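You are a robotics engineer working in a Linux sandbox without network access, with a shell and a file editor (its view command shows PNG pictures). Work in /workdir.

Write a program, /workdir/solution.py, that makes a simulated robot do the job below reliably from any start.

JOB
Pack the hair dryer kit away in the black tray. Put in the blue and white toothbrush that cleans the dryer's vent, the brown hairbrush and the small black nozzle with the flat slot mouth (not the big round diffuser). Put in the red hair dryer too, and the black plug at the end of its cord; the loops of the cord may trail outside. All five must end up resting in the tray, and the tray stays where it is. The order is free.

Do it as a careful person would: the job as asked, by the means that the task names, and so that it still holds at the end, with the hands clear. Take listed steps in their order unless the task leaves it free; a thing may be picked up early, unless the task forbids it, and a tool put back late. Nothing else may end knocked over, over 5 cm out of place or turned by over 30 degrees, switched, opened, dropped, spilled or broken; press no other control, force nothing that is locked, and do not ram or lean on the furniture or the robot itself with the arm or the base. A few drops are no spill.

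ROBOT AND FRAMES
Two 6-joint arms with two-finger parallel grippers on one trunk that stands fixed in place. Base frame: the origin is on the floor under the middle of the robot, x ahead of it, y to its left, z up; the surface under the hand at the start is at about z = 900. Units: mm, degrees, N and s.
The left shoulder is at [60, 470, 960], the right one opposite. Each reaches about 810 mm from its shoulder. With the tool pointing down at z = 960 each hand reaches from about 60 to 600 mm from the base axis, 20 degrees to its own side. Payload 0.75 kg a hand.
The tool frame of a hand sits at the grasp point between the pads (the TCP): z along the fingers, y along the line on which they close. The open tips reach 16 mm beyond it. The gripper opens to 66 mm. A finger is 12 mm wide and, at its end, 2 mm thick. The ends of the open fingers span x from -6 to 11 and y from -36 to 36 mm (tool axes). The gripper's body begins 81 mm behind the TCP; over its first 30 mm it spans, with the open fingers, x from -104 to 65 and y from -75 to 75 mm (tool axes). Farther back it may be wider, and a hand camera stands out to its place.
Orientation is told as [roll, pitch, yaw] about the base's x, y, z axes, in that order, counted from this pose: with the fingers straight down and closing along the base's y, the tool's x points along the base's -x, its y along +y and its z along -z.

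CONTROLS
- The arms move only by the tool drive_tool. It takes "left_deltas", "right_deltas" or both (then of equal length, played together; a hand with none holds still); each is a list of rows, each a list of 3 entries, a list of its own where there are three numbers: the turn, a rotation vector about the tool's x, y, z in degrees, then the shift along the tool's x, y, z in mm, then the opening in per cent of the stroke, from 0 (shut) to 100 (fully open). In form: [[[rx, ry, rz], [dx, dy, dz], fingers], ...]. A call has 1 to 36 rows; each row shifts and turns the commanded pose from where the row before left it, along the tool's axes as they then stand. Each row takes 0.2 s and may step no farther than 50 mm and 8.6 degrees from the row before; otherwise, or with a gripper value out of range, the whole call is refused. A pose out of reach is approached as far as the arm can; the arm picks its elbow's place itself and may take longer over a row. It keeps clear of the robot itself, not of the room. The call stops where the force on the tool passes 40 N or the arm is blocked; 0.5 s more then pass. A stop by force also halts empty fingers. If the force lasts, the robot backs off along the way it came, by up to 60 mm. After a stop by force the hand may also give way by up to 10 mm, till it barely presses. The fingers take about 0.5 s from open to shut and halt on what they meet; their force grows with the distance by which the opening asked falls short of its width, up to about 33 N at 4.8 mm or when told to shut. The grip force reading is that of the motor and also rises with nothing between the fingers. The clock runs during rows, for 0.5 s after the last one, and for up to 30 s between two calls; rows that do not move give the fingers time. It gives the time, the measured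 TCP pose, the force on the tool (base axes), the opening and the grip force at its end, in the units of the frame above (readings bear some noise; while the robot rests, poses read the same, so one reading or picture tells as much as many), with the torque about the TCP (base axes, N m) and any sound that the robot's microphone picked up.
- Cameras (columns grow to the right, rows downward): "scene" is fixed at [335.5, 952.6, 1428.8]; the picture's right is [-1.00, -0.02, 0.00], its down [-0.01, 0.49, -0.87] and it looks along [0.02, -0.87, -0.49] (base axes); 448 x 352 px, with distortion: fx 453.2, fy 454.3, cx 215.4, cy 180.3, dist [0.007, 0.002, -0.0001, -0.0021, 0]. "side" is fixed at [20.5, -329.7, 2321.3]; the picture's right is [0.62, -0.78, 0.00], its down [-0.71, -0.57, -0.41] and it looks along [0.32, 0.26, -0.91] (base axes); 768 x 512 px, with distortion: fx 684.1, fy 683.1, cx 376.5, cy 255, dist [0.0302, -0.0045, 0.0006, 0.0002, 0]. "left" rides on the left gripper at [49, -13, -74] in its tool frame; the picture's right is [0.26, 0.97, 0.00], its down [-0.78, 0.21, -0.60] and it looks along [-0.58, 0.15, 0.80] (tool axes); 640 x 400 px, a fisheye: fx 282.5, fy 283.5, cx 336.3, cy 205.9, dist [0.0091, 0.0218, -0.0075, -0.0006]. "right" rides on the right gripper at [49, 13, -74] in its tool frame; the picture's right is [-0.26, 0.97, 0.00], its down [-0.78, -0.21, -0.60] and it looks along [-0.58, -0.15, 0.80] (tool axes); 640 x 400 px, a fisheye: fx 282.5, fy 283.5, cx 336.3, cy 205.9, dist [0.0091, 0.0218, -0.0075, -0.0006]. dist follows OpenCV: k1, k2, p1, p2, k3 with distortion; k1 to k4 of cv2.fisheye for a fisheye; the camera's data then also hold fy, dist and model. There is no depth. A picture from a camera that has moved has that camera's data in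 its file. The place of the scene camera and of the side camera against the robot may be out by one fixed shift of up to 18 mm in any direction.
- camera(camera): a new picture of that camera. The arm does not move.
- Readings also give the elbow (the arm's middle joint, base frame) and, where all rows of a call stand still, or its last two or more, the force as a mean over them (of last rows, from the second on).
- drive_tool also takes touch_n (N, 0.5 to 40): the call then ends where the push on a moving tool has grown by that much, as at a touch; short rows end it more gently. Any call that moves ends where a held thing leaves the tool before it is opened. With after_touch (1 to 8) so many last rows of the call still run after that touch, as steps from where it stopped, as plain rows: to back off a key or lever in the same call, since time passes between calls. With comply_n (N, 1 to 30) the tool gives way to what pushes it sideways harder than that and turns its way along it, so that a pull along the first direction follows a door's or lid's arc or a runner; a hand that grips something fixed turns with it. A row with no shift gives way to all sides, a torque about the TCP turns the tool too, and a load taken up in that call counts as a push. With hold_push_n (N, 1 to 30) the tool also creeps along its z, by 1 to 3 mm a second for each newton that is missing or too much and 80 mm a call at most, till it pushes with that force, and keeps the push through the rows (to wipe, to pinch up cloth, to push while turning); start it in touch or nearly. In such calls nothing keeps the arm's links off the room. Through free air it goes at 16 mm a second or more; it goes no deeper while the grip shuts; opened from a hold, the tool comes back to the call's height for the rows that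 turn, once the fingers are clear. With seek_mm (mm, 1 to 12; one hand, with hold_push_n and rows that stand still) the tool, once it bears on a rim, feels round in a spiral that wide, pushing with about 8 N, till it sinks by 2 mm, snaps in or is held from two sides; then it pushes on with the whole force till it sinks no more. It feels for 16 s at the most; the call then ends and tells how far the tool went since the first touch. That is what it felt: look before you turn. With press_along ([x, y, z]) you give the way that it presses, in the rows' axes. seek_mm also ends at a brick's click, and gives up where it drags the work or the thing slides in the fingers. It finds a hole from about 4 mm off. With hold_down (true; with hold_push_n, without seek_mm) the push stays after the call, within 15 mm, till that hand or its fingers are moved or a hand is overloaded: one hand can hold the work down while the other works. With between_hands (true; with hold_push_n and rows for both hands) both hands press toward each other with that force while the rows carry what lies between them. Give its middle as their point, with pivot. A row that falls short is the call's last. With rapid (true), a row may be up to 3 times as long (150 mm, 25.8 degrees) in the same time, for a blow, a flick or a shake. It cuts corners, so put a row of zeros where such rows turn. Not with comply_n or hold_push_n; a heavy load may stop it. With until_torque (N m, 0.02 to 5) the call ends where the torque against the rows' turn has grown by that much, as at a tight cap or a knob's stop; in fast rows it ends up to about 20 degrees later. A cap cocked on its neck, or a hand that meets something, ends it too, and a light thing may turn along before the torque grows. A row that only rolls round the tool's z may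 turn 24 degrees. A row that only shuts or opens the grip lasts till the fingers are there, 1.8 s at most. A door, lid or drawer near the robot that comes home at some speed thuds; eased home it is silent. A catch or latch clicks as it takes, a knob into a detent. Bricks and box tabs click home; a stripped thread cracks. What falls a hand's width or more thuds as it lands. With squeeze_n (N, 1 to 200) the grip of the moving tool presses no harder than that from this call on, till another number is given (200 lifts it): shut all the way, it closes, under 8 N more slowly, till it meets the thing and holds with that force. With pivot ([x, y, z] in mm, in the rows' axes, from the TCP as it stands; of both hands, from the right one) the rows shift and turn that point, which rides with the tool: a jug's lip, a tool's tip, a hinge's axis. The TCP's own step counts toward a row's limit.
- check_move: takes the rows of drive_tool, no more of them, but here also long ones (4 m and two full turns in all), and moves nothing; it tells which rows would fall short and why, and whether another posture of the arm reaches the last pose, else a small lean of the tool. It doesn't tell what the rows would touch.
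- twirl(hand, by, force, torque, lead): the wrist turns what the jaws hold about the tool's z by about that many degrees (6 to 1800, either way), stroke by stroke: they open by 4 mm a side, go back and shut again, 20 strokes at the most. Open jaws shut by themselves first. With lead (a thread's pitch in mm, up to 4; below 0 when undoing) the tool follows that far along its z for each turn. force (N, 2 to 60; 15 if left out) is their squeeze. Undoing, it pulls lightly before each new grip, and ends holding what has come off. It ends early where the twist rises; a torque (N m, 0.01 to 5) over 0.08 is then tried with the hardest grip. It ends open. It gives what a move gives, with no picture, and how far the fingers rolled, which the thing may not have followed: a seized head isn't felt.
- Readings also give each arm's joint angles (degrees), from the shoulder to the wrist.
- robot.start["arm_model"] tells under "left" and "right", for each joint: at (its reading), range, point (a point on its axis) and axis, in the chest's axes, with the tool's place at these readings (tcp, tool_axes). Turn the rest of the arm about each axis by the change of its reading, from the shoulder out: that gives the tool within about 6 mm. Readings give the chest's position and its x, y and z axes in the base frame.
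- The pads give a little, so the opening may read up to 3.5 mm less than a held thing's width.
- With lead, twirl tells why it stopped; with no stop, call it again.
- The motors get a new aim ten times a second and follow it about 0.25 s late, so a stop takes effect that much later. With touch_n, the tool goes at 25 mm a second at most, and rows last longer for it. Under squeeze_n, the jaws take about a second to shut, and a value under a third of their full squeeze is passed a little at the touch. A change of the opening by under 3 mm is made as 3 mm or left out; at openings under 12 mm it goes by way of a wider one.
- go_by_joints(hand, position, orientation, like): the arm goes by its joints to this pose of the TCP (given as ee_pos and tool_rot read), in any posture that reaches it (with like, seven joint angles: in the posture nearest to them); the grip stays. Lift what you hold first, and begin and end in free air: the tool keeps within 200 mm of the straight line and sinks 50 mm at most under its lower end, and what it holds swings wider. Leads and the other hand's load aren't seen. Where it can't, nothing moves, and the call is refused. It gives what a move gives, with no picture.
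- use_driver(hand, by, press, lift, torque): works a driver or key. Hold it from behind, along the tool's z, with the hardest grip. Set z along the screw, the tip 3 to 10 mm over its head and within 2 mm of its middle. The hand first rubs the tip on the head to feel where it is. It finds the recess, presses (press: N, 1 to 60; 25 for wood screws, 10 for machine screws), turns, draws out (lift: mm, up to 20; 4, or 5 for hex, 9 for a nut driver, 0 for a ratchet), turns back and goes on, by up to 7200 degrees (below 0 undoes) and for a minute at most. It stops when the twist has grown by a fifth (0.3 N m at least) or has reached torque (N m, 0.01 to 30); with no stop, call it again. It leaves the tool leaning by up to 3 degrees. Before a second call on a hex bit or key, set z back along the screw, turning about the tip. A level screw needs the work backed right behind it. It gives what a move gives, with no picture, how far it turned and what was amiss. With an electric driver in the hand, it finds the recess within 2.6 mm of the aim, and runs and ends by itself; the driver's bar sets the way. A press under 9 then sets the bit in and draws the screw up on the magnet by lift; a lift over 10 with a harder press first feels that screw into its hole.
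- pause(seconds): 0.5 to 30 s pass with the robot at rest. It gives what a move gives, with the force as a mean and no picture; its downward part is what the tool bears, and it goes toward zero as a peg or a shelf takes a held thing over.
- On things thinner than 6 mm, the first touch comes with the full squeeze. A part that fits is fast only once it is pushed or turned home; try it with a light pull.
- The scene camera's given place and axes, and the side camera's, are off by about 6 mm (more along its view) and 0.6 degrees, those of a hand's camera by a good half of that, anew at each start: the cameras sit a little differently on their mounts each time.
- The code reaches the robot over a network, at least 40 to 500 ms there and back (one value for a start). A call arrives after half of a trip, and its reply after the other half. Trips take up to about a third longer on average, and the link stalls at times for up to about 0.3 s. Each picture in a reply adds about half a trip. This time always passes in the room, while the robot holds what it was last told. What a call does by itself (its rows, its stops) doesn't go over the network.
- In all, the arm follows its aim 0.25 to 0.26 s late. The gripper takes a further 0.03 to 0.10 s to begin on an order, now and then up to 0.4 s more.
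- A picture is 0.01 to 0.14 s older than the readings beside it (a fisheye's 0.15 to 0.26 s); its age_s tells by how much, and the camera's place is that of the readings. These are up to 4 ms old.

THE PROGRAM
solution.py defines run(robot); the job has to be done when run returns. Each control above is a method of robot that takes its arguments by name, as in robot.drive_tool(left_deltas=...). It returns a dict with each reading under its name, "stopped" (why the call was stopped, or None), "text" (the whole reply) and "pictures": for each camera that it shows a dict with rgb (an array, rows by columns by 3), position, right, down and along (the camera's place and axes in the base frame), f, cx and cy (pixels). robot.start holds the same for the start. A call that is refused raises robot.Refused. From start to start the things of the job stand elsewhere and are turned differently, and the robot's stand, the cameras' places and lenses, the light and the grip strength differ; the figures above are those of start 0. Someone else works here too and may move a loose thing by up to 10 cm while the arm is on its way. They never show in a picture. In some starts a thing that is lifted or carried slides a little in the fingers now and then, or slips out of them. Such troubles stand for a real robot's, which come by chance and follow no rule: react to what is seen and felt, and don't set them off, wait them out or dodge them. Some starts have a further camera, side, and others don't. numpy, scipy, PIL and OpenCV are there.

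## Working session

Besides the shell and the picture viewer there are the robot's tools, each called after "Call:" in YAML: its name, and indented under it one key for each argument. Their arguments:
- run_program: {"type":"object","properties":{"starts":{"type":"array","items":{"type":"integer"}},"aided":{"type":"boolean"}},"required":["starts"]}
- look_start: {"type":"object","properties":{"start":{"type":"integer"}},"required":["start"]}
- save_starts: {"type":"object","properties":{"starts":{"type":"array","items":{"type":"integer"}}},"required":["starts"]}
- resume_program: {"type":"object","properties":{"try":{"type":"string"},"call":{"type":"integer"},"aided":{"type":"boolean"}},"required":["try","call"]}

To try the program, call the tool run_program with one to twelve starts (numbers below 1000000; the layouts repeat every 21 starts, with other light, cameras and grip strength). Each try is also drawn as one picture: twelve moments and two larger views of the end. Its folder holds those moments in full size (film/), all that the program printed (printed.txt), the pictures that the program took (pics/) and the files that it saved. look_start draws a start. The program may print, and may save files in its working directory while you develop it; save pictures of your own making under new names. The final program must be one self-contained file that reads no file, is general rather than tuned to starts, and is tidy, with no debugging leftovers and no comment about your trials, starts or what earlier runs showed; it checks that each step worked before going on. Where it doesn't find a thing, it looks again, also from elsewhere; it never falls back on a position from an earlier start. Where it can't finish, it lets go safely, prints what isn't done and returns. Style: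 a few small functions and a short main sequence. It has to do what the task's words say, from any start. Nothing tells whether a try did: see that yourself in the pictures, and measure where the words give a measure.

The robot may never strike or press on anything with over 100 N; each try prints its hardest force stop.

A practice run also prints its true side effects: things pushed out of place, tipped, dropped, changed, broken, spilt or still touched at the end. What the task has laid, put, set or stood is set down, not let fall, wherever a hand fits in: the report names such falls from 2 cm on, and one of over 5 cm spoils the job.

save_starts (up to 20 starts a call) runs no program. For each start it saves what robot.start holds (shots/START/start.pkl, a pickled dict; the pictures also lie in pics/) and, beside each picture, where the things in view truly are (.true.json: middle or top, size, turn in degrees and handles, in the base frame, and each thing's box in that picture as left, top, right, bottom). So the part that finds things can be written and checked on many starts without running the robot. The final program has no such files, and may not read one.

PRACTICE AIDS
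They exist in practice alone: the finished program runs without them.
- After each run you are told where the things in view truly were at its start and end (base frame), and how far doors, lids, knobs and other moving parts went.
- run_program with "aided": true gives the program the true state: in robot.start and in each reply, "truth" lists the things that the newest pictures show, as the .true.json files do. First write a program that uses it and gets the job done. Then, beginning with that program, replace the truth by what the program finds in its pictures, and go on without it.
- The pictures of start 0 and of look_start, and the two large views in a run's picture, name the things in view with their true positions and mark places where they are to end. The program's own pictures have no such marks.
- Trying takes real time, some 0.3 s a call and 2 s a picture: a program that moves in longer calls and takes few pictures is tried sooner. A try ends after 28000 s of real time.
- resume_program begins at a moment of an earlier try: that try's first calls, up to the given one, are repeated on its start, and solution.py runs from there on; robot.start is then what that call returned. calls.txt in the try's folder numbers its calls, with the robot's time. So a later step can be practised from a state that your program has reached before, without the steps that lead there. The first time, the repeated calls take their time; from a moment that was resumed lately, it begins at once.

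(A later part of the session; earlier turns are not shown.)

```bash
cd /workdir; cat src/e_handle.py src/f_job.py
```

```text
# ---------------------------------------------------------------- handling

SAFE = 1025.   # the TCP's height between jobs


def above(arm, pose):
    """The pose drawn back to the safe height."""
    return arm.within_reach(backed(pose, max(SAFE - pose[2], 0) / -tool_axes(pose)[2, 2]))


def travel(arm, goal):
    """Takes the empty hand up, over to the goal and down to it."""
    if arm.pose[2] < SAFE - 15:
        arm.move(above(arm, arm.pose), step=20)
    arm.opening = STROKE
    arm.move(above(arm, goal))
    if goal[2] < SAFE:
        arm.move(goal, step=20)


def park(arm):
    pose = np.r_[arm.shoulder[:2] + [230, 60 * arm.side], 1100, 0, 0, 0]
    if np.linalg.norm(arm.pose[:3] - pose[:3]) > 30:
        travel(arm, pose)


def look(arm):
    arm.read(arm.robot.pause(seconds=.5))
    return View(arm, arm.robot.camera(camera=arm.name)['pictures'][arm.name])


def tour(arm, poses, middle=(0, 0)):
    """Views from poses, which are given for the left arm and counted from the middle."""
    views = []
    for pose in np.array(poses) * [1, arm.side, 1, arm.side, 1, arm.side] + [*middle[:2], 0, 0, 0, 0]:
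        with suppress(Trouble):
            travel(arm, arm.within_reach(pose, 575))
            views.append(look(arm))
    return views


def take(arm, thing, pose):
    """Comes down round a thing in steps that correct each other, and shuts the fingers on it."""
    arm.opening = thing.grip[2]
    for distance, allowed in (32, 25), (18, 12), (7, 12), (0, 10), (0, 10), (0, 7.5):
        if arm.pose[2] < pose[2] + 1.5:
            break
        miss = arm.move(backed(pose, distance), step=8)
        trace('   take', distance, arm.pose - backed(pose, distance))
        if miss > allowed:
            raise Trouble(f'the fingers met something over the {thing.name}')
    arm.set_fingers(0)
    trace('   width', arm.width)
    check_hold(arm, thing)


def holds(arm, thing):
    return arm.opening == 0 and .45 < arm.width / thing.grip[1] < 1.3


def check_hold(arm, thing):
    if not holds(arm, thing):
        raise Trouble(f'the {thing.name} is not in the fingers')


def bring(arm, thing, plan, relief):
    """Lifts the held thing just clear of what is in its way, carries it over and sets it down."""
    start, put = arm.pose, hand_at(plan.goal, plan.grasp, FLOOR)
    corners = route(arm, thing, plan.grasp, start, put, relief)[1]
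    trace('   height', corners[0][2] - start[2], len(corners))
    way = [pose for a, b in pairwise(corners) for pose in arm.path(a, b, 110)]
    for pose in (raised(start, 15), corners[0], *way, *(raised(put, height) for height in (21, 11, 5, 1))):
        arm.move(arm.within_reach(pose, 598), step=20 if pose[2] > corners[0][2] - 1 else 8)
        trace('   bring', pose[:3], arm.pose - pose, arm.width)
        check_hold(arm, thing)
        probe(arm, thing, pose is corners[0] or pose is way[-1], start)


def let_go(arm, thing, plan, relief):
    """Opens the fingers a little and draws back. A thing that is still in the air is lowered first."""
    under = relief.height(from_frame(held_at(arm.pose, plan.grasp), footprint(thing)), 0).max()
    if holds(arm, thing) and arm.pose[2] > under + plan.grasp[1] + 8:
        with suppress(Trouble):
            arm.move(raised(arm.pose, under + plan.grasp[1] - arm.pose[2]), step=6)
    arm.set_fingers(min(max(arm.width, thing.grip[1]) + 14, STROKE))
    arm.move(arm.within_reach(backed(arm.pose, 35), 598), step=10)


def push(arm, pose, shift):
    """Sets the shut fingertips down at the pose, sweeps them along and lifts them."""
    arm.opening = 0
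    try:
        for height, allowed in (45, 25), (30, 12), (18, 8), (10, 8), (4, 12), (0, 12):
            miss = arm.move(raised(pose, height), step=8)
            trace('   push', height, arm.pose - raised(pose, height))
            if miss > allowed:
                raise Trouble('the fingertips met something')
        arm.move(raised(pose + np.r_[shift, 0, 0, 0, 0], max(arm.pose[2] - pose[2], 0)), step=4)
        trace('   push', arm.pose - pose, shift)
    finally:
        arm.move(arm.within_reach(raised(arm.pose, 40), 598), step=10)


# ---------------------------------------------------------------- the job

SWEEP = [(250, 380, 1170, 0, 5, 0), (300, 380, 1170, 0, 28, 0), (450, 370, 1120, 0, 32, 0), (400, 260, 1120, 90, 0, 0),
         (330, 150, 1120, -10, 15, 0)]
ROUND_TRAY = [(-170, 20, 1110, -10, 20, 0), (-70, 50, 1090, -75, 12, 0), (-80, 80, 1080, -130, 0, 10), (-40, 130, 1090, -30, 25, 0),
              (-70, 40, 1090, 50, 0, -10)]
ERRORS = np.array([1, .6, .6, 3, 3, 3, .35, .35, .35])   # how far an arm's errors may be from zero


def apart(place, other):
    """How far two places are apart, with a degree counted as a millimetre."""
    return np.linalg.norm([*(place - other)[:2], wrap(place[2] - other[2])])


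class Scene:
    """The arms, and where the tray and the things were last seen."""

    def __init__(self, robot):
        self.arms = [Arm(robot, 'left'), Arm(robot, 'right')]
        self.tray, self.where, self.last, self.tries = None, {}, {}, Counter()
        self.handled, self.unchecked = set(), None   # the things touched so far, and the move that is still to be looked at

    def use(self, arm):
        for other in self.arms:
            if other is not arm:
                park(other)
        return arm

    def others(self, thing):
        cord = [(CORD, self.where[PLUG])] if PLUG in self.where and thing not in (PLUG, DRYER) else []
        return cord + [(other, place) for other, place in self.where.items() if other is not thing]

    def grasp_pose(self, thing, grasp):
        return hand_at(self.where[thing], grasp, rest_height(self.tray, self.where[thing]))

    def unpacked(self):
        return [thing for thing in KIT if thing not in self.where or rim_gap(
            self.tray, from_frame(self.where[thing], footprint(thing))).min() < -13]

    def note(self, thing, sightings):
        """Takes the best sighting for the thing's place, if in doubt the nearest; with no good one, the thing is lost."""
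        before = self.last[thing] = self.where.pop(thing, self.last.get(thing, np.zeros(3)))
        good = []
        sightings = list(sightings)
        for score, place in sightings:
            if thing is NOZZLE:   # it is the same when turned round
                place[2] = before[2] + wrap(2 * (place[2] - before[2])) / 2
            score += .12 * max(1 - apart(place, before) / 100, 0)
            score -= .2 * (thing not in self.handled and rim_gap(self.tray, place[:2]) > 0)
            if score > thing.enough and not mistaken(thing, place, self.others(thing)):
                good.append((score, place))
        if good:
            self.where[thing] = max(good, key=first)[1]
        trace('   note', thing.name, np.round(self.where.get(thing, 0)), truth(thing), '|', *[f'{s.score:.2f} {np.round(s.place)}' for s in sorted(sightings, key=rank)[:3]])

    def follow(self, thing, views, half):
        self.note(thing, locate(thing, views, self.tray, self.where[thing], half))

    def follow_tray(self, views):
        guesses = (self.tray, GATES[3:]), (self.tray, GATES), (spot_tray(views), GATES)
        tray, agreeing = max((fit_tray(views, guess, ERRORS / 1e3, gates) for guess, gates in guesses), key=lambda fit: fit[1])
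        trace('   tray', tray, agreeing, truth(None))
        if agreeing > 150:
            self.tray = tray


def survey(scene):
    """Looks over the counter with both hands, calibrates them on the tray and finds the things."""
    views = []
    for arm in scene.arms:
        sweep = tour(scene.use(arm), SWEEP)
        place_camera(sweep)
        views += sweep
    tray = spot_tray(views)
    for arm in scene.arms[::-1]:
        views += tour(scene.use(arm), ROUND_TRAY, tray)
    tray, agreeing = fit_tray(views, tray, ERRORS if scene.tray is None else ERRORS / 5)
    trace('survey', tray, agreeing, truth(None), *[x for a in scene.arms for x in (a.errors, a.eye)])
    if agreeing < 500:
        raise Trouble('the tray is not found')
    scene.tray = tray
    for thing in BY_SIZE:
        if thing not in scene.where:
            sightings = sorted(search(thing, views, tray, scene.others(thing)), key=rank)
            scene.note(thing, sightings)
            for place in [scene.last[thing]] + [place for _, place in sightings if not mistaken(thing, place, scene.others(thing))][:1]:
                if thing not in scene.where and place.any():
                    scene.note(thing, locate(thing, [peek(scene, place, RANDOM.uniform(-45, 45))], tray, place, 100))


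def peek(scene, place, turn=0):
    """A view from close over a place, by the nearer hand."""
    arm = scene.use(min(scene.arms, key=lambda arm: np.linalg.norm(place[:2] - arm.shoulder[:2])))
    x, y = place[:2] - arm.shoulder[:2]
    travel(arm, above(arm, np.r_[place[:2], RIM - 10, np.degrees(np.arctan2(y, x)) + turn, 10, 0]))
    return look(arm)


def inspect(scene):
    """Looks at the tray from all round, at what lies in or by it, and at what was just handled."""
    arm, handled = scene.use(scene.unchecked.arm), scene.unchecked.thing
    travel(arm, above(arm, arm.pose))
    views = [look(arm)] + tour(arm, ROUND_TRAY[:4], scene.tray)
    scene.follow_tray(views)
    for thing in BY_SIZE:
        if thing in scene.where and (thing is handled or rim_gap(scene.tray, scene.where[thing][:2]) > -50):
            scene.follow(thing, [peek(scene, scene.where[thing])] if thing.black else views, 100)
    scene.unchecked = None


def aim(scene, plan):
    """Looks at a thing from above and from close by; gives the pose for the grasp if it still lies as planned."""
    thing, arm, planned = plan.thing, scene.use(plan.arm), scene.where[plan.thing]
    scene.tries[thing] += 1
    trace('PLAN', thing.name, plan.arm.name, plan.cost, 'grasp', plan.grasp, *(('goal', plan.goal, to_frame(scene.tray, plan.goal)) if isinstance(plan, Plan) else ('aside', plan.aside)))
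    for close in False, True:
        pose = scene.grasp_pose(thing, plan.grasp)
        arm.move(arm.within_reach(backed(pose, 65), 595), step=20) if close else travel(arm, above(arm, pose))
        scene.follow(thing, [look(arm)], 100)
        if thing not in scene.where or apart(scene.where[thing], planned) > 22:
            raise Trouble(f'the {thing.name} is not where it was')
    scene.handled.add(thing)
    scene.unchecked = plan
    return scene.grasp_pose(thing, plan.grasp)


def pack(scene, plan):
    """Brings a thing into the tray."""
    thing, arm, pose = plan.thing, plan.arm, aim(scene, plan)
    relief = Relief(scene.tray, scene.others(thing))
    try:
        take(arm, thing, pose)
        plan.grasp[1] += arm.pose[2] - pose[2]   # the height at which it is really held
        bring(arm, thing, plan, relief)
    finally:
        scene.where[thing] = held_at(arm.pose, plan.grasp)
        let_go(arm, thing, plan, relief)


def free(scene, plan):
    """Pushes a thing away from what it lies against."""
    pose = backed(aim(scene, plan), 16)
    across = from_frame((0, 0, scene.where[plan.thing][2]), (0, 1))
    pose[:2] += across * plan.aside
    push(plan.arm, pose, -across * (plan.aside + 20 * np.sign(plan.aside)))


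def run(robot):
    scene, surveys = Scene(robot), 0
    for _ in range(70):
        try:
            todo = [thing for thing in scene.unpacked() if thing in scene.where and scene.tries[thing] < 7]
            if scene.unchecked:
                inspect(scene)
            elif len(scene.where) < len(KIT) and surveys < 6:
                surveys += 1
                survey(scene)
            elif plan := next_move(scene, todo):
                (pack if isinstance(plan, Plan) else free)(scene, plan)
            else:
                break
        except (Trouble, robot.Refused) as trouble:
            print(f'Trying again: {trouble}.')
            trace('TROUBLE', trouble)
    for arm in scene.arms:
        with suppress(Trouble, robot.Refused):
            park(arm)
    missing = [thing.name for thing in scene.unpacked()]
    print(f'Not done: not seen in the tray: {", ".join(missing)}.' if missing else 'Done: all five things lie in the tray.')
```

```bash
cd /workdir; cat src/c_vision.py src/c_xfind.py
```

```text
# ---------------------------------------------------------------- seeing

# Where the open fingers show in the left hand's picture; in the right hand's they are mirrored.
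FINGERS = [[(-40, 150), (30, 128), (110, 133), (264, 108), (268, 165), (215, 260), (170, 370), (140, 400), (-40, 400)],
           [(400, 185), (420, 148), (545, 226), (600, 236), (630, 270), (680, 400), (423, 400), (416, 280)]]
TIPS = [[(-90, 127), (-40, 5), (-2, 40)], [(90, 171), (34, 22), (-18, 36)]]   # corner, from the middle column, and edges
GATES = 100, 40, 15, 6, 3   # how many pixels a point may lie off the tray's outline, round by round


def soft(value):
    return np.clip(value, -1, 1)


class View:
    """A picture of a hand camera, with how much each pixel looks like each colour (-1 to 1)."""

    def __init__(self, arm, picture):
        self.arm, self.joints, self.picture = arm, arm.joints, picture
        self.mount = arm.chain(arm.joints)[0].T @ np.array([picture[key] for key in ('right', 'down', 'along')]).T
        self.centre, self.focal = np.array([picture['cx'], picture['cy']]), np.array([picture['f'], picture['fy']])
        self.lens = np.r_[picture['dist'][::-1], 1]
        clear = np.zeros(picture['rgb'].shape[:2], np.uint8)
        cv2.circle(clear, tuple(map(int, self.centre)), 316, 1, -1)
        for finger in np.array(FINGERS[:1]), np.array(FINGERS[1:]):
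            cv2.fillPoly(clear, finger if arm.side > 0 else finger * [-1, 1] + [674, 0], 0)
        self.clear = cv2.erode(clear, np.ones((3, 3)), borderValue=0) > 0
        rgb = cv2.GaussianBlur(picture['rgb'].astype(np.float32), (0, 0), .8)
        seen = rgb[self.clear]
        white = np.median(seen[seen.sum(1) > .7 * np.percentile(seen.sum(1), 97)], 0)
        self.light = (rgb / white).mean(2)
        red, green, blue = np.moveaxis(np.log(rgb / white + .06), 2, 0)
        warm, yellow = red - green, green - blue
        gilt = cv2.morphologyEx(rgb / white @ np.float32([0, 1, -1]), cv2.MORPH_TOPHAT, np.ones((9, 9)))
        gilt *= cv2.dilate(cv2.blur(warm, (5, 5)), np.ones((7, 7))) < .25
        depth = cv2.morphologyEx(np.log(np.minimum(self.light, .25) + .03), cv2.MORPH_BLACKHAT, np.ones((35, 35)))
        self.colours = {
            'hollow': soft((depth - .5) / .2),
            'brass': cv2.dilate(soft((gilt - .032) / .014), np.ones((2, 2))),
            'red': cv2.morphologyEx(soft(np.minimum(warm - .4, .3 * warm + .05 - yellow) / .1), cv2.MORPH_CLOSE, np.ones((11, 11))),
            'brown': soft(np.minimum(np.minimum(warm - .2, yellow - .1), yellow - .3 * warm) / .07),
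            'blue': soft((blue - red - .4) / .15),
            'dark': soft(np.minimum(.45 - self.light, .25 - np.abs(red - blue)) / .08),
            'pale': soft((cv2.morphologyEx(self.light, cv2.MORPH_TOPHAT, np.ones((19, 19))) - .07) / .04)}

    def camera(self, errors=None):
        """The camera's true axes and place."""
        errors = self.arm.errors if errors is None else errors
        axes, tcp, _ = self.arm.chain(self.joints + errors[:6])
        return axes @ rotation(errors[6:]) @ self.mount, tcp + axes @ self.arm.eye

    def pixels(self, points):
        axes, eye = self.camera()
        rays = (points - eye) @ axes
        across = np.linalg.norm(rays[..., :2], axis=-1, keepdims=True) + 1e-9
        angle = np.arctan2(across, rays[..., 2:])
        return self.centre + self.focal * rays[..., :2] / across * angle * np.polyval(self.lens, angle ** 2)

    def rays(self, pixels):
        flat = (pixels - self.centre) / self.focal
        angle = bent = np.linalg.norm(flat, axis=-1, keepdims=True) + 1e-9
        for _ in range(5):
            angle = bent / np.polyval(self.lens, angle ** 2)
        return np.concatenate([flat / bent * np.sin(angle), np.cos(angle)], -1)

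    def from_above(self, layers, grid):
        """Layers of the picture as they fall on a grid of points; zero where nothing is seen."""
        pixels = self.pixels(grid).astype(np.float32)
        return [cv2.remap(np.float32(layer * self.clear), pixels, None, cv2.INTER_LINEAR) for layer in layers]

    def tray_border(self, tray):
        """Rays to the border of the dark areas that lie mostly on the tray, and to points just beyond it."""
        dark = cv2.morphologyEx(np.uint8((self.light < .45) & self.clear), cv2.MORPH_OPEN, np.ones((13, 13)))
        count, areas = cv2.connectedComponents(dark)
        rows, columns = (index[::7] for index in np.nonzero(dark))
        inside = outline_miss(self, self.rays(np.c_[columns, rows]), tray) > 0
        dark = (np.bincount(areas[rows, columns], inside - .4, count) > 10)[areas]
        border = (cv2.dilate(np.uint8(dark), np.ones((3, 3))) > dark) & (self.light > .45) & (cv2.erode(np.uint8(self.clear), np.ones((7, 7))) > 0)
        rows, columns = (index[::3] for index in np.nonzero(border))
        light = cv2.GaussianBlur(self.light, (0, 0), 2)
        outward = np.stack([slope[rows, columns] for slope in np.gradient(light)[::-1]], -1)
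        outward /= np.linalg.norm(outward, axis=1, keepdims=True) + 1e-9
        pixels = np.c_[columns, rows] - outward / 2
        return self.rays(np.stack([pixels, pixels + 2 * outward]))


def place_camera(views):
    """Finds where an arm's camera sits on its hand, from the corners of the fingertips in its pictures."""
    arm, dark = views[0].arm, soft((.45 - np.max([view.light for view in views], 0)) / .1)
    across, offsets = [], []
    for (corner, *edges), y in zip(np.array(TIPS) * [int(arm.side), 1], (-33.8, 33.8)):
        wedge = -np.ones((33, 33), np.float32)
        fill(wedge, 16 + np.array([(0, 0), *edges, sum(edges)]), 1)
        left, top = corner + (307, -30)
        score = cv2.filter2D(dark, -1, wedge / wedge.size)[top:top + 61, left:left + 61]
        if score.max() < .9:
            return False
        ray = views[0].mount @ views[0].rays(np.add((left, top), cv2.minMaxLoc(score)[3]))
        across.append(np.eye(3) - np.outer(ray, ray))
        offsets.append(across[-1] @ (8.6, y * arm.side, 16))
    arm.eye = np.linalg.solve(sum(across), sum(offsets))
    return True


def grid_round(centre, half, cell, height):
    steps = np.arange(-int(half / cell), int(half / cell) + 1) * cell
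    return np.stack(np.broadcast_arrays(centre[0] + steps, centre[1] + steps[:, None], height), -1)


def on_plane(eye, rays, height):
    return eye + rays * (height - eye[2]) / np.minimum(rays[..., 2:], -.05)


def spot_tray(views):
    """The rough place of the tray: a dark oblong of its size with the light counter round it."""
    grid = grid_round((480, 0), 700, 8, RIM)
    dark = sum(view.from_above([soft((.45 - view.light) / .1)], grid)[0] for view in views)
    dark, best = soft(dark / 2), (-np.inf, None)
    for yaw in range(-90, 90, 5):
        gap = rim_gap((0, 0, yaw), grid_round((0, 0), 280, 8, 0))
        score = cv2.filter2D(dark, -1, np.select([gap > 50, gap > 0, gap > -20, gap > -50], [.3, 1, 0, -1]), borderType=cv2.BORDER_CONSTANT)
        best = max(best, (score.max(), (*grid.reshape(-1, 3)[score.argmax(), :2], yaw)))
    return np.array(best[1])


def outline_miss(view, rays, tray, errors=None):
    """By how many pixels rays pass inside the tray's outline."""
    axes, eye = view.camera(errors)
    gap = np.maximum(*(rim_gap(tray, on_plane(eye, rays @ axes.T, height)) for height in (COUNTER, RIM - 3)))
    distance = np.linalg.norm(on_plane(eye, rays @ axes.T, RIM) - eye, axis=-1)
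    return (gap + 10) * 280 * (eye[2] - RIM) ** .5 / distance ** 1.5


def fit_tray(views, tray, spread, gates=GATES):
    """Fits the tray's place and the errors of the views' arms, known so far to that spread, to the tray's outline.

    Sets the arms' errors; gives the place and how many points of the outline agree with it."""
    arms = list({view.arm: None for view in views})
    prior = np.concatenate([tray] + [arm.errors for arm in arms])
    spread = np.concatenate([[30, 30, 5]] + [spread] * len(arms))

    def misses(shift, borders):
        values = prior + shift * spread
        errors = dict(zip(arms, values[3:].reshape(-1, 9)))
        return [outline_miss(view, rays, values[:3], errors[view.arm]) for view, rays in zip(views, borders)]

    borders, shift = [view.tray_border(tray) for view in views], np.zeros(len(prior))
    for gate in gates:
        near = [rays[0][(np.abs(at) < gate) & (at - beyond > .8)] for rays, (at, beyond) in zip(borders, misses(shift, borders))]
        shift = least_squares(lambda s: np.r_[np.arctan(np.concatenate(misses(s, near)) * 3 / gate), s * 2], shift, max_nfev=8).x
    values = prior + shift * spread
    for arm, errors in zip(arms, values[3:].reshape(-1, 9)):
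        arm.errors = errors
    return values[:3], np.sum(np.abs(np.concatenate(misses(shift, near))) < 1.5)


# ---------------------------------------------------------------- finding the things

FRONT = 240.   # what is nearer than this belongs to the robot
Sighting = namedtuple('Sighting', 'score place')


def slopes(picture, blur):
    """The gradient as complex numbers."""
    along_rows, along_columns = np.gradient(cv2.GaussianBlur(np.float32(picture), (0, 0), blur))
    return along_columns + 1j * along_rows


def evidence(view, thing, tray, surface, grid, cell):
    """What a view shows on a grid: whether it is seen, its edges' doubled direction, and the thing's colours."""
    seen, light, *colours = view.from_above([1, view.light] + [view.colours[name] for name in thing.colours], grid)
    level, sure = np.log(light + .03), cv2.erode(seen, np.ones((7, 7))) > .99
    if thing.black:   # the tray's black rim is left out, but the plug's pins may lie against it
        gap = rim_gap(tray, grid)
        own = gap > (-7 if thing is PLUG else 4) if surface == FLOOR else gap < -11
        sure, colours = sure & own, [colour * own for colour in colours]
    slope = slopes(level, 1) / cell
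    edges = slope ** 2 / (np.abs(slope) ** 2 + .001) * sure
    return np.float32([seen, edges.real, edges.imag] + colours)


def pattern(thing, place, surface, eye, cell, reach):
    """The weights for the layers of evidence, for a thing as it is seen from the eye."""
    labels, size = np.zeros((2 * reach + 1,) * 2, np.uint8), 2 * int(7 / cell) + 1
    for colour, points in thing.parts:
        shadow = on_plane(eye, from_frame(place, points) + [0, 0, surface] - eye, surface + 10)
        fill(labels, (shadow[:, :2] - place[:2]) / cell + reach, 1 + thing.colours.index(colour) if colour else 255)
    areas = [np.uint8(labels == 1 + k) for k in range(len(thing.colours))]
    rings = [cv2.dilate(area, np.ones((size, size))) * (labels <= k) for k, area in enumerate(areas)]
    edges = sum(slope ** 2 / (np.abs(slope) + 1e-6) for slope in (slopes(area, .7) for area in areas))
    edges *= cv2.dilate(np.uint8(labels == 255), np.ones((3, 3))) == 0
    edges *= thing.weights[0] / np.abs(edges).sum()
    return np.float32([edges.real, edges.imag] + [
        weight * (area / (area.sum() + 1) - ring / (ring.sum() + 1)) for weight, area, ring in zip(thing.weights[1:], areas, rings)])


def visible(view, centre):
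    return view.from_above([1], grid_round(centre, 40, 5, FLOOR))[0].mean()


def best_views(views, centre):
    """The few views that show the surroundings of a point best."""
    worth = [visible(view, centre) / np.sum((view.camera()[1] - np.r_[centre[:2], FLOOR]) ** 2) for view in views]
    return [views[k] for k in np.argsort(worth)[::-1][:3] if worth[k] >= .4 * max(worth)]


def rank(sighting):
    return -sighting.score


def match(thing, views, tray, surface, centre, half, cell, yaws):
    """Sightings of a thing on a surface within half of the centre, the best first.

    Over a wide area the views are merged into one from far above."""
    reach = int((np.linalg.norm(footprint(thing), axis=1).max() + 60) / cell)
    grid = grid_round(centre, half + reach * cell, cell, surface + 10)
    shown = [(view.camera()[1], evidence(view, thing, tray, surface, grid, cell)) for view in views]
    count = max(sum(visible(view, centre) for view in views), .7)
    if half > 300:
        total = sum(layers / np.sum((grid - eye) ** 2 / 400 ** 2, -1) ** 3 for eye, layers in shown)
        shown = [(np.r_[centre[:2], 1e5], np.float32(total / (total[0] + .02)))]
    scores = [sum(cv2.matchTemplate(layer, weights, cv2.TM_CCORR) for eye, layers in shown for layer, weights in zip(
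        layers[1:], pattern(thing, np.r_[centre[:2], yaw], surface, eye, cell, reach))) for yaw in yaws]
    grid, turn = grid[reach:-reach, reach:-reach], np.argmax(scores, 0)
    best = np.max(scores, 0) / count - 2 * (((rim_gap(tray, grid) > 0) != (surface == FLOOR)) | (grid[..., 0] < FRONT))
    peaks = zip(*np.nonzero(best == cv2.dilate(best, np.ones((int(80 / cell),) * 2))))
    return sorted((Sighting(best[at], np.r_[grid[at][:2], wrap(yaws[turn[at]])]) for at in peaks), key=rank)


def locate(thing, views, tray, expected, half):
    """Sightings of a thing just where it is expected, and within half of there: in the tray and outside, either way round."""
    views, gap = best_views(views, expected), rim_gap(tray, expected[:2])
    for surface in [FLOOR] * (gap > -half).item() + [COUNTER] * (gap < half).item():
        best = partial(match, thing, views, tray, surface)
        found = [sighting.place for sighting in best(expected, half, 3, range(0, 360, 10))[:3]]
        for place in expected, *found, best(found[0], 60, 3, found[0][2] + np.arange(170, 191, 10))[0].place:
            place = best(place, 6, 1.5, place[2] + np.arange(-8, 9, 4))[0].place
            yield best(place, 2, 1, place[2] + np.arange(-2, 3, 2))[0]


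def search(thing, views, tray, others):
    """Sightings of a thing in the tray, and at the likeliest places on the counter."""
    yield from locate(thing, views, tray, tray, 170)
    seeds = match(FUNNEL if thing is NOZZLE else thing, views, tray, COUNTER, (480, 0), 700, 4, range(0, 360, 10))
    for seed in [seed for seed in seeds[:8] if not mistaken(thing, seed.place, others)][:3]:
        yield from locate(thing, views, tray, seed.place, 30)


def mistaken(thing, place, others):
    """Whether a black thing would lie where another thing is known to be."""
    return thing.black and any(
        cv2.pointPolygonTest(cv2.convexHull(np.float32(points[:, :2])), to_frame(lying, place[:2]), True) > -6
        for other, lying in others for _, points in other.parts)
```

```bash
cd /workdir; cat src/d_plan.py; cat dev/spy.py dev/truth.py; cat dev/pr.py; cat dev/build.sh; ls dev runs
```

```text
# ---------------------------------------------------------------- planning

RANDOM = np.random.default_rng(0)


def first(entries):
    return entries[0]


@cache
def profile(thing):
    """A map of how high a thing stands, round its origin."""
    grid, heights = grid_round((0, 0), 160, 2, 1), 0
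    for _, points in thing.parts:
        faces = ConvexHull(points).equations
        levels = -grid @ faces[:, [0, 1, 3]].T / np.where(np.abs(faces[:, 2]) > 1e-6, faces[:, 2], 1e-6)
        top, bottom = levels[..., faces[:, 2] >= -1e-6].min(-1), levels[..., faces[:, 2] < -1e-6].max(-1)
        heights = np.maximum(heights, top * (top >= bottom))
    return np.float32(heights)


class Relief:
    """A map of how high the counter, the tray and the things on them stand."""
    CORNER, CELL, CELLS = np.array([100., -800.]), 2., (850, 400)

    def __init__(self, tray, lying):
        grid = np.stack(np.meshgrid(*map(np.arange, self.CELLS[::-1])), -1) * self.CELL + self.CORNER
        gap, self.widened = rim_gap(tray, grid), {}
        self.heights = np.select([gap > 0, gap > -11], [FLOOR, RIM], COUNTER).astype(np.float32)
        for thing, place in lying:
            layer = cv2.remap(profile(thing), np.float32(to_frame(place, grid) / 2 + 80), None, cv2.INTER_NEAREST)
            self.heights = np.maximum(self.heights, (layer + rest_height(tray, place)) * (layer > 0), dtype=np.float32)

    def sample(self, layer, points):
        cells = np.clip(np.round((points[..., :2] - self.CORNER) / self.CELL), 0, np.array(self.CELLS[::-1]) - 1).astype(int)
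        return layer[cells[..., 1], cells[..., 0]]

    def height(self, points, margin):
        """The greatest height within the margin round each point."""
        if margin not in self.widened:
            self.widened[margin] = cv2.dilate(self.heights, cv2.getStructuringElement(cv2.MORPH_ELLIPSE, (margin + 1,) * 2))
        return self.sample(self.widened[margin], points)

    def room(self, points, surface=FLOOR):
        """How far a surface is free round each point."""
        return self.sample(self.CELL * cv2.distanceTransform(np.uint8(self.heights == surface), cv2.DIST_L2, 5), points)


def hand_points(poses, opening):
    """The corners of the fingers, the gripper's body and its cameras, and the way of the fingertips as they shut."""
    corners = [(x, opening / 2 + y, z) for xs, y, z in (((-6, 11), 3, 16), ((-9, 12), 9, 2), ((-12, 14), 16, -15), ((-16, 16), 26, -40))
               for x in xs] + [(-25, 75, -81), (25, 75, -81), (65, 25, -72), (-60, 30, -81), (-104, 30, -81)]
    corners += [(0, opening * share, 16) for share in (.2, .3, .4)]
    corners = np.array(corners + [(x, -y, z) for x, y, z in corners])
    return poses[..., None, :3] + corners @ np.swapaxes(tool_axes(poses), -1, -2)


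def hand_at(place, grasps, height):
    """The hand's poses for grasps (slide, height, turn, lean, roll) of a thing at a place. Broadcasts."""
    slide, above, turn, lean, roll = np.moveaxis(grasps, -1, 0)
    x, y = np.moveaxis(from_frame(place, np.stack([slide, 0 * slide], -1)), -1, 0)
    return np.stack(np.broadcast_arrays(x, y, height + above, place[..., 2] + turn, lean, roll), -1)


def grasps_of(thing):
    """The ways to hold a thing with the fingertips above what it lies on, and a cost for each."""
    height, _, opening = thing.grip
    grasps = np.array(list(product(thing.slides, [0], thing.turns, range(-25, 41, 5), range(-thing.roll, thing.roll + 1, 4))), float)
    lowest = hand_points(hand_at(np.zeros(3), grasps, 0), opening)[..., 2].min(-1)
    grasps[:, 1] = np.maximum(height - 16 * (1 - np.cos(np.radians(grasps[:, 3]))), min(height - 16, 2) - lowest)
    slide, _, turn, lean, roll = grasps.T
    return grasps, np.abs(slide) / 12 + np.abs(wrap(2 * turn)) / 25 + (lean / np.where(lean > 0, 14, 10)) ** 2 + 8 * (roll / thing.roll) ** 2


def reach_cost(arm, poses):
    """What speaks against poses for which the arm has to stretch, with the room to lift from them."""
    stretch = np.linalg.norm(arm.wrist(raised(poses, 35)), axis=-1)
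    return (np.maximum(stretch - 562, 0) / 7) ** 2 + 1e3 * (stretch > 595)


def hand_cost(arm, poses, opening, relief, surface):
    """What speaks against having the hand at these poses: the arm's limits, or things in its way."""
    cost, points = reach_cost(arm, poses) + 1e3 * (np.abs(arm.twist(poses)) > 160), hand_points(poses, opening)
    for margin, weight in ((0, 100), (4, 8), (8, 3), (14, 1)):
        height = relief.height(points, margin)
        cost = cost + weight * ((height > surface) & (height + margin > points[..., 2])).any(-1)
    return cost


def crowding(room):
    return (np.maximum(24 - room, 0) / 5) ** 2


def wish(thing, slots, tray, where):
    """What speaks against places in the tray's frame: the cord is to lead out over the right rim, uncrossed."""
    x, y, yaw = slots.T
    if thing is DRYER:
        plug = to_frame(tray, where[PLUG])[0] if PLUG in where else -TRAY[0]
        return ((yaw - 85) / 12) ** 2 + np.abs(y + 30) / 20 + (np.maximum(min(plug, -90) + 100 - x, 0) / 10) ** 2
    if thing is PLUG:
        return ((yaw - 165) / 20) ** 2 + ((y + 70) / 10) ** 2 + ((x + 115) / 10) ** 2
    return 20 * ((x > -30) & (y < 0))   # behind the dryer, where only a high lift would bring it


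def free_grasps(scene, thing):
    """For each arm that has any: the best grasps that it reaches with nothing in the hand's way, and their costs."""
    place, (grasps, cost), ways = scene.where[thing], grasps_of(thing), {}
    relief = Relief(scene.tray, scene.others(thing) + [(BARREL, place)] * (thing is DRYER))
    noise = RANDOM.uniform(0, 8 * max(scene.tries[thing] - 1, 0), len(cost))   # what has failed twice is tried another way
    for arm in scene.arms:
        total = cost + hand_cost(arm, scene.grasp_pose(thing, grasps), thing.grip[2], relief, rest_height(scene.tray, place))
        if good := [i for i in np.argsort(total + noise) if total[i] < 100][:200]:
            ways[arm] = grasps[good], (total + noise)[good]
    return ways


class Choices:
    """The grasps with which a thing can be taken from where it lies, and the places in the tray for it."""

    def __init__(self, scene, thing, overhang=False):
        tray = scene.tray
        self.thing, self.relief, self.grasps = thing, Relief(tray, scene.others(thing)), free_grasps(scene, thing)
        slots = np.array(list(product(range(-150, 151, 10), range(-100, 101, 10), range(*thing.yaws))), float)
        places, outline = from_frame(tray, slots) + [0, 0, tray[2]], footprint(thing)
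        outline = outline[outline[:, 0] > -12] if overhang else outline
        room = self.relief.room(from_frame(places[:, None], outline)).min(-1)
        fingers = np.array([[0, 1], [0, -1]]) * (thing.grip[1] / 2 + 12)
        self.places = places[room > 3]
        self.outlines = from_frame(self.places[:, None], np.r_[outline, fingers])
        if not self.grasps or not len(self.places):
            raise Trouble(f'no way to bring the {thing.name} into the tray')
        self.place_cost = (crowding(room) + wish(thing, slots, tray, scene.where))[room > 3]
        self.cost = self.place_cost + np.min([cost + reach_cost(arm, hand_at(self.places, grasp, FLOOR))
                                              for arm, ways in self.grasps.items() for grasp, cost in zip(*ways)], 0)


def arrange(choices, tray):
    """Books a place for each thing by moving them in turn; gives the first thing's cost for crowding the rest."""
    corner = tray[:2] - 220
    cells = [np.int32((c.outlines - corner) / 2) for c in choices]

    def crowded(k, booked):
        free = np.ones((220, 220), np.uint8)
        for other in booked.keys() - {k}:
            for _, points in choices[other].thing.parts:
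                fill(free, (from_frame(choices[other].places[booked[other]], points[:, :2]) - corner) / 2, 0)
        room = cv2.distanceTransform(free, cv2.DIST_L2, 3) - cv2.distanceTransform(1 - free, cv2.DIST_L2, 3)
        return crowding(2 * np.minimum(room, 99)[cells[k][..., 1], cells[k][..., 0]].min(-1))

    def attempt():
        booked = {}
        for noise in (8, 2, 0, 0):
            for k in RANDOM.permutation(len(choices)):
                booked[k] = np.argmin(choices[k].cost + crowded(k, booked) + noise * RANDOM.gumbel(size=len(cells[k])))
        return sum(choices[k].cost[i] + crowded(k, booked)[i] / 2 for k, i in booked.items()), booked

    return crowded(0, min((attempt() for _ in range(15 * len(choices) - 14)), key=first)[1])


Plan = namedtuple('Plan', 'cost thing arm grasp goal carrying')
Push = namedtuple('Push', 'cost thing arm grasp aside')


def held_at(poses, grasp):
    """The places of a thing that is held with the grasp by a hand at the poses."""
    places = poses[..., [0, 1, 3]] - [0, 0, grasp[2]]
    return from_frame(places, (-grasp[0], 0, 0)) + places * [0, 0, 1]


def route(arm, thing, grasp, start, goal, relief):
    """A low way to carry a thing, straight or by a point to the side: its cost, and its corners at the height needed."""
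    def way(*corners):
        poses = np.vstack([arm.path(a, b, 15) for a, b in pairwise(corners)])
        under = relief.height(from_frame(held_at(poses, grasp)[:, None], footprint(thing)), 6).max()
        points = hand_points(poses, thing.grip[1])
        height = max(under + grasp[1], (relief.height(points, 6) - points[..., 2] + poses[:, 2:3]).max()) + 16
        cost = np.clip(height - COUNTER - grasp[1] - 40, 0, 25) + 3 * (len(poses) / len(straight) - 1)
        return cost, [raised(corner, height - corner[2]) for corner in corners]

    straight = arm.path(start, goal, 15)
    ways, marks = [way(start, goal)], straight[np.linspace(0, len(straight) - 1, 5).astype(int)]
    for spot, turn, aside in product(marks[1:4], marks[::2], range(-120, 121, 40)) if ways[0][0] > 2 else ():
        via = np.r_[spot[0] + aside, spot[1:3], turn[3:]]
        if via[0] > FRONT + 60 and reach_cost(arm, via) < 6 and abs(arm.twist(via)) < 160:
            ways.append(way(start, via, goal))
    return min(ways, key=first)


def plan_move(scene, thing, later, overhang=False):
    """The best arm, grasp and place in the tray for a thing, carried low and leaving room for the later ones.

    If no arm can take the dryer all the way, it is first laid over the rim, where the other arm reaches it."""
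    own, rest, plans = Choices(scene, thing, overhang), [], []
    for other in later:
        with suppress(Trouble):
            rest.append(Choices(scene, other))
    extra = arrange([own] + rest, scene.tray)
    for (arm, (grasps, cost)), k in product(own.grasps.items(), np.argsort(own.cost + extra)[:400]):
        total = cost + hand_cost(arm, hand_at(own.places[k], grasps, FLOOR), thing.grip[1] + 14, own.relief, FLOOR)
        plans.append(Plan(total.min() + own.place_cost[k] + extra[k], thing, arm, grasps[total.argmin()], own.places[k], 0))
    best = plans[0]._replace(cost=np.inf)
    for plan in sorted(plans, key=first)[:40]:
        if plan.cost < best.cost:
            poses = scene.grasp_pose(thing, plan.grasp), hand_at(plan.goal, plan.grasp, FLOOR)
            carrying = route(plan.arm, thing, plan.grasp, *poses, own.relief)[0]
            best = min(best, plan._replace(cost=plan.cost + carrying, carrying=carrying), key=first)
    if thing is DRYER and best.cost > 30 and not overhang and rim_gap(scene.tray, scene.where[DRYER][:2]) < -50:
        return plan_move(scene, thing, [], overhang=True)
    if best.cost > 1e3:
        raise Trouble(f'no way to bring the {thing.name} into the tray')
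    return best


def plan_push(scene, thing):
    """For a thing with no room for a finger at one side: where to set the shut fingertips down there, to push it clear."""
    place, outline, relief = scene.where[thing], footprint(thing), Relief(scene.tray, scene.others(thing))
    surface, pushes = rest_height(scene.tray, place), []
    side = min(-1, 1, key=lambda side: relief.room(from_frame(place, outline + (0, 20 * side)), surface).clip(0, 30).sum())
    ways = np.array(list(product(thing.slides, range(2 * side, 46 * side, 2 * side), (0, 180), (0, 15, 30), range(-24, 25, 12))))
    slide, aside = ways[:, :2].T
    under = cv2.blur(profile(thing), (3, 5))[80 + aside // 2, 80 + slide // 2]
    grasps = np.c_[slide, under + 3, ways[:, 2:]]
    poses = backed(hand_at(from_frame(place, np.c_[0 * aside, aside, 0 * aside + place[2]]), grasps, surface), 16)
    cost = 4 * under + np.abs(ways * (.03, .2, 0, .1, .1)).sum(1) + RANDOM.uniform(0, 2 * scene.tries[thing], len(ways))
    for arm in scene.arms:
        total = cost + hand_cost(arm, poses, 0, relief, surface)
        pushes.append(Push(total.min(), thing, arm, grasps[total.argmin()], aside[total.argmin()]))
    return min(pushes, key=first)


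def next_move(scene, todo):
    """The plan to push a hemmed-in thing clear, else for the first thing that can be carried low or the one carried best."""
    for thing in todo:
        if not free_grasps(scene, thing) and (plan := plan_push(scene, thing)).cost < 100:
            return plan
    plans = []
    for thing in todo:
        with suppress(Trouble):
            plans.append(plan_move(scene, thing, [other for other in todo if other is not thing]))
            if plans[-1].carrying < 8:
                break
    return min(plans, key=lambda plan: plan.carrying, default=None)


import pickle as _pickle
_STATE = []
_look = look
def look(arm):
    v = _look(arm); _STATE.append((arm.name, arm.errors, arm.eye)); trace('   look', len(_STATE) - 1, 'call', len(_LOG) - 1, arm.name, arm.pose) if len(_STATE) > 20 else 0; return v
_LOG = []
np.set_printoptions(suppress=True, linewidth=200)
_F = open('trace.txt', 'w')
def trace(*a):
    import builtins
    builtins.print(*[np.round(x, 1) if isinstance(x, (np.ndarray, float, np.floating)) else x for x in a], file=_F, flush=True)
_TRUE = {}
def truth(thing):
    return 'TRUE ' + str(np.round(_TRUE.get(thing.name if thing else 'tray', 0)))
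class _Spy:
    def __init__(s, robot):
        s._r = robot; s.start = robot.start; s.Refused = robot.Refused; _LOG.append(('start', {}, robot.start))
    def __getattr__(s, name):
        def call(**kw):
            rep = getattr(s._r, name)(**kw); _LOG.append((name, kw, rep))
            if rep.get('pictures') and 'truth' in rep: _TRUE.update(true_places(rep['truth']))
            return rep
        return call
_run = run
def run(robot):
    try: _run(_Spy(robot))
    except Exception:
        import traceback; trace(traceback.format_exc()); raise
    finally: _pickle.dump(_LOG, open('log.pkl', 'wb')); _pickle.dump(_STATE, open('state.pkl', 'wb'))
def probe(arm, thing, now, start):
    if not now or 'truth' not in arm.robot.start: return
    name = {'plug': 'hair dryer plug', 'nozzle': 'concentrator nozzle'}.get(thing.name, thing.name)
    for t in arm.robot._r.camera(camera=arm.name).get('truth', []):
        if t['name'] == name: trace('   probe', thing.name, 'tilt', t['tilt'], 'z', t['centre'][2], 'lift', arm.pose[2] - start[2], 'rest', round(t['centre'][2] - (arm.pose[2] - start[2]), 1))


def true_places(things):
    T = {t['name']: t for t in things}; out = {}
    def at(t, yaw, u, v=0): return np.r_[from_frame((*t['centre'][:2], yaw), (u, v)), wrap(yaw)]
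    if 'accessory tray' in T: t = T['accessory tray']; out['tray'] = at(t, (t['yaw'] + 180) % 180 - 90, 0)
    if 'hair dryer switch' in T:
        t = T['hair dryer switch']; out['hair dryer'] = at(t, np.degrees(np.arctan2(t['axis'][1], t['axis'][0])) + 182, 9, -5)
    if 'hair dryer plug' in T: t = T['hair dryer plug']; out['plug'] = at(t, t['yaw'] + 90, 0)
    if 'toothbrush' in T: t = T['toothbrush']; out['toothbrush'] = at(t, t['yaw'], -22)
    if 'hairbrush' in T: t = T['hairbrush']; out['hairbrush'] = at(t, t['yaw'], -30)
    if 'concentrator nozzle' in T: t = T['concentrator nozzle']; out['nozzle'] = at(t, t['yaw'], 0)
    return out
"""probe pictures: cameras not preceded by a pause"""
from lib import *
import os,re
def probes(d):
    calls=[l.split() for l in open(f'/workdir/runs/{d}/calls.txt')]
    cams=[i for i,c in enumerate(calls) if c[-1]=='camera']; pics=sorted(p for p in os.listdir(f'/workdir/runs/{d}/pics') if p.endswith('.png') and not p.startswith('000'))
    tr=[l for l in open(f'/workdir/runs/{d}/trace.txt') if 'probe' in l]
    assert len(cams)==len(pics),(len(cams),len(pics))
    return list(zip([f'/workdir/runs/{d}/pics/{p}' for i,p in zip(cams,pics) if calls[i-1][-1]!='pause'],tr))
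if __name__=='__main__':
    ims=[];lab=[]
    for s in sys.argv[2:]:
        for f,l in probes(s):
            if sys.argv[1] in l: ims.append(cv2.imread(f)); lab.append(s[9:]+l[l.index('tilt')-1:].split(' z')[0])
    cv2.imwrite('/workdir/v/a.png',sheet(ims,4,450,lab))
cd /workdir; cat src/[a-f]_*.py dev/truth.py dev/spy.py > solution.py; python -m pyflakes solution.py 2>/dev/null; python -c "import ast;ast.parse(open('solution.py').read())"; wc -l solution.py
dev:
base.py
build.sh
c1.py
c2.py
c3.py
cal.pkl
d1.py
d2.py
d3.py
d4.py
e1.py
e2.py
e3.py
e4.py
e5.py
e6.py
f1.py
fin.py
fit1.pkl
fit1.py
fit2.pkl
fit2.py
fit3.py
g1.py
g2.py
g3.py
geo.py
k1.py
k2.py
k3.py
k4.py
k5.py
k6.py
kin.py
lib.py
ls_starts.py
m1.py
m2.py
max_left_0.npy
max_left_2.npy
max_left_5.npy
max_left_6.npy
max_right_0.npy
max_right_2.npy
max_right_5.npy
max_right_6.npy
mem.py
mv.py
p1.py
p2.py
p3.py
p4.py
pr.py
r1.py
r2.py
r3.py
r4.py
r5.py
r6.py
r7.py
r8.py
resume.sh
s1.py
s2.py
sheet.py
sidebird.py
solution_016.py
spy.py
src_v4
src_v5
src_v6
st.py
t1.py
t2.py
t3.py
t4.py
t5.py
t6.py
tk.py
tr.sh
truth.py

runs:
003_start0
004_start0
004_start2
004_start5
004_start6
005_start0
006_start8
007_start0
007_start5
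007_start8
008_start0
008_start2
008_start8
009_start0
009_start2
009_start5
009_start8
010_start105
010_start108
010_start109
010_start113
010_start114
010_start116
010_start121
010_start123
011_start2
011_start6
012_start46
012_start50
012_start51
012_start53
013_start63
013_start66
013_start67
013_start71
013_start72
013_start74
014_start104
014_start86
014_start88
014_start92
014_start94
014_start96
015_start126
015_start127
015_start131
015_start132
015_start133
015_start139
015_start140
015_start141
015_start142
015_start143
015_start144
015_start145
016_start149
016_start150
016_start151
016_start153
016_start155
016_start156
016_start157
016_start158
016_start159
016_start164
016_start166
016_start167
017_start159
018_start167
019_start167
020_start159
020_start168
020_start169
020_start171
020_start172
020_start174
020_start176
020_start178
020_start179
020_start180
020_start183
020_start188
```

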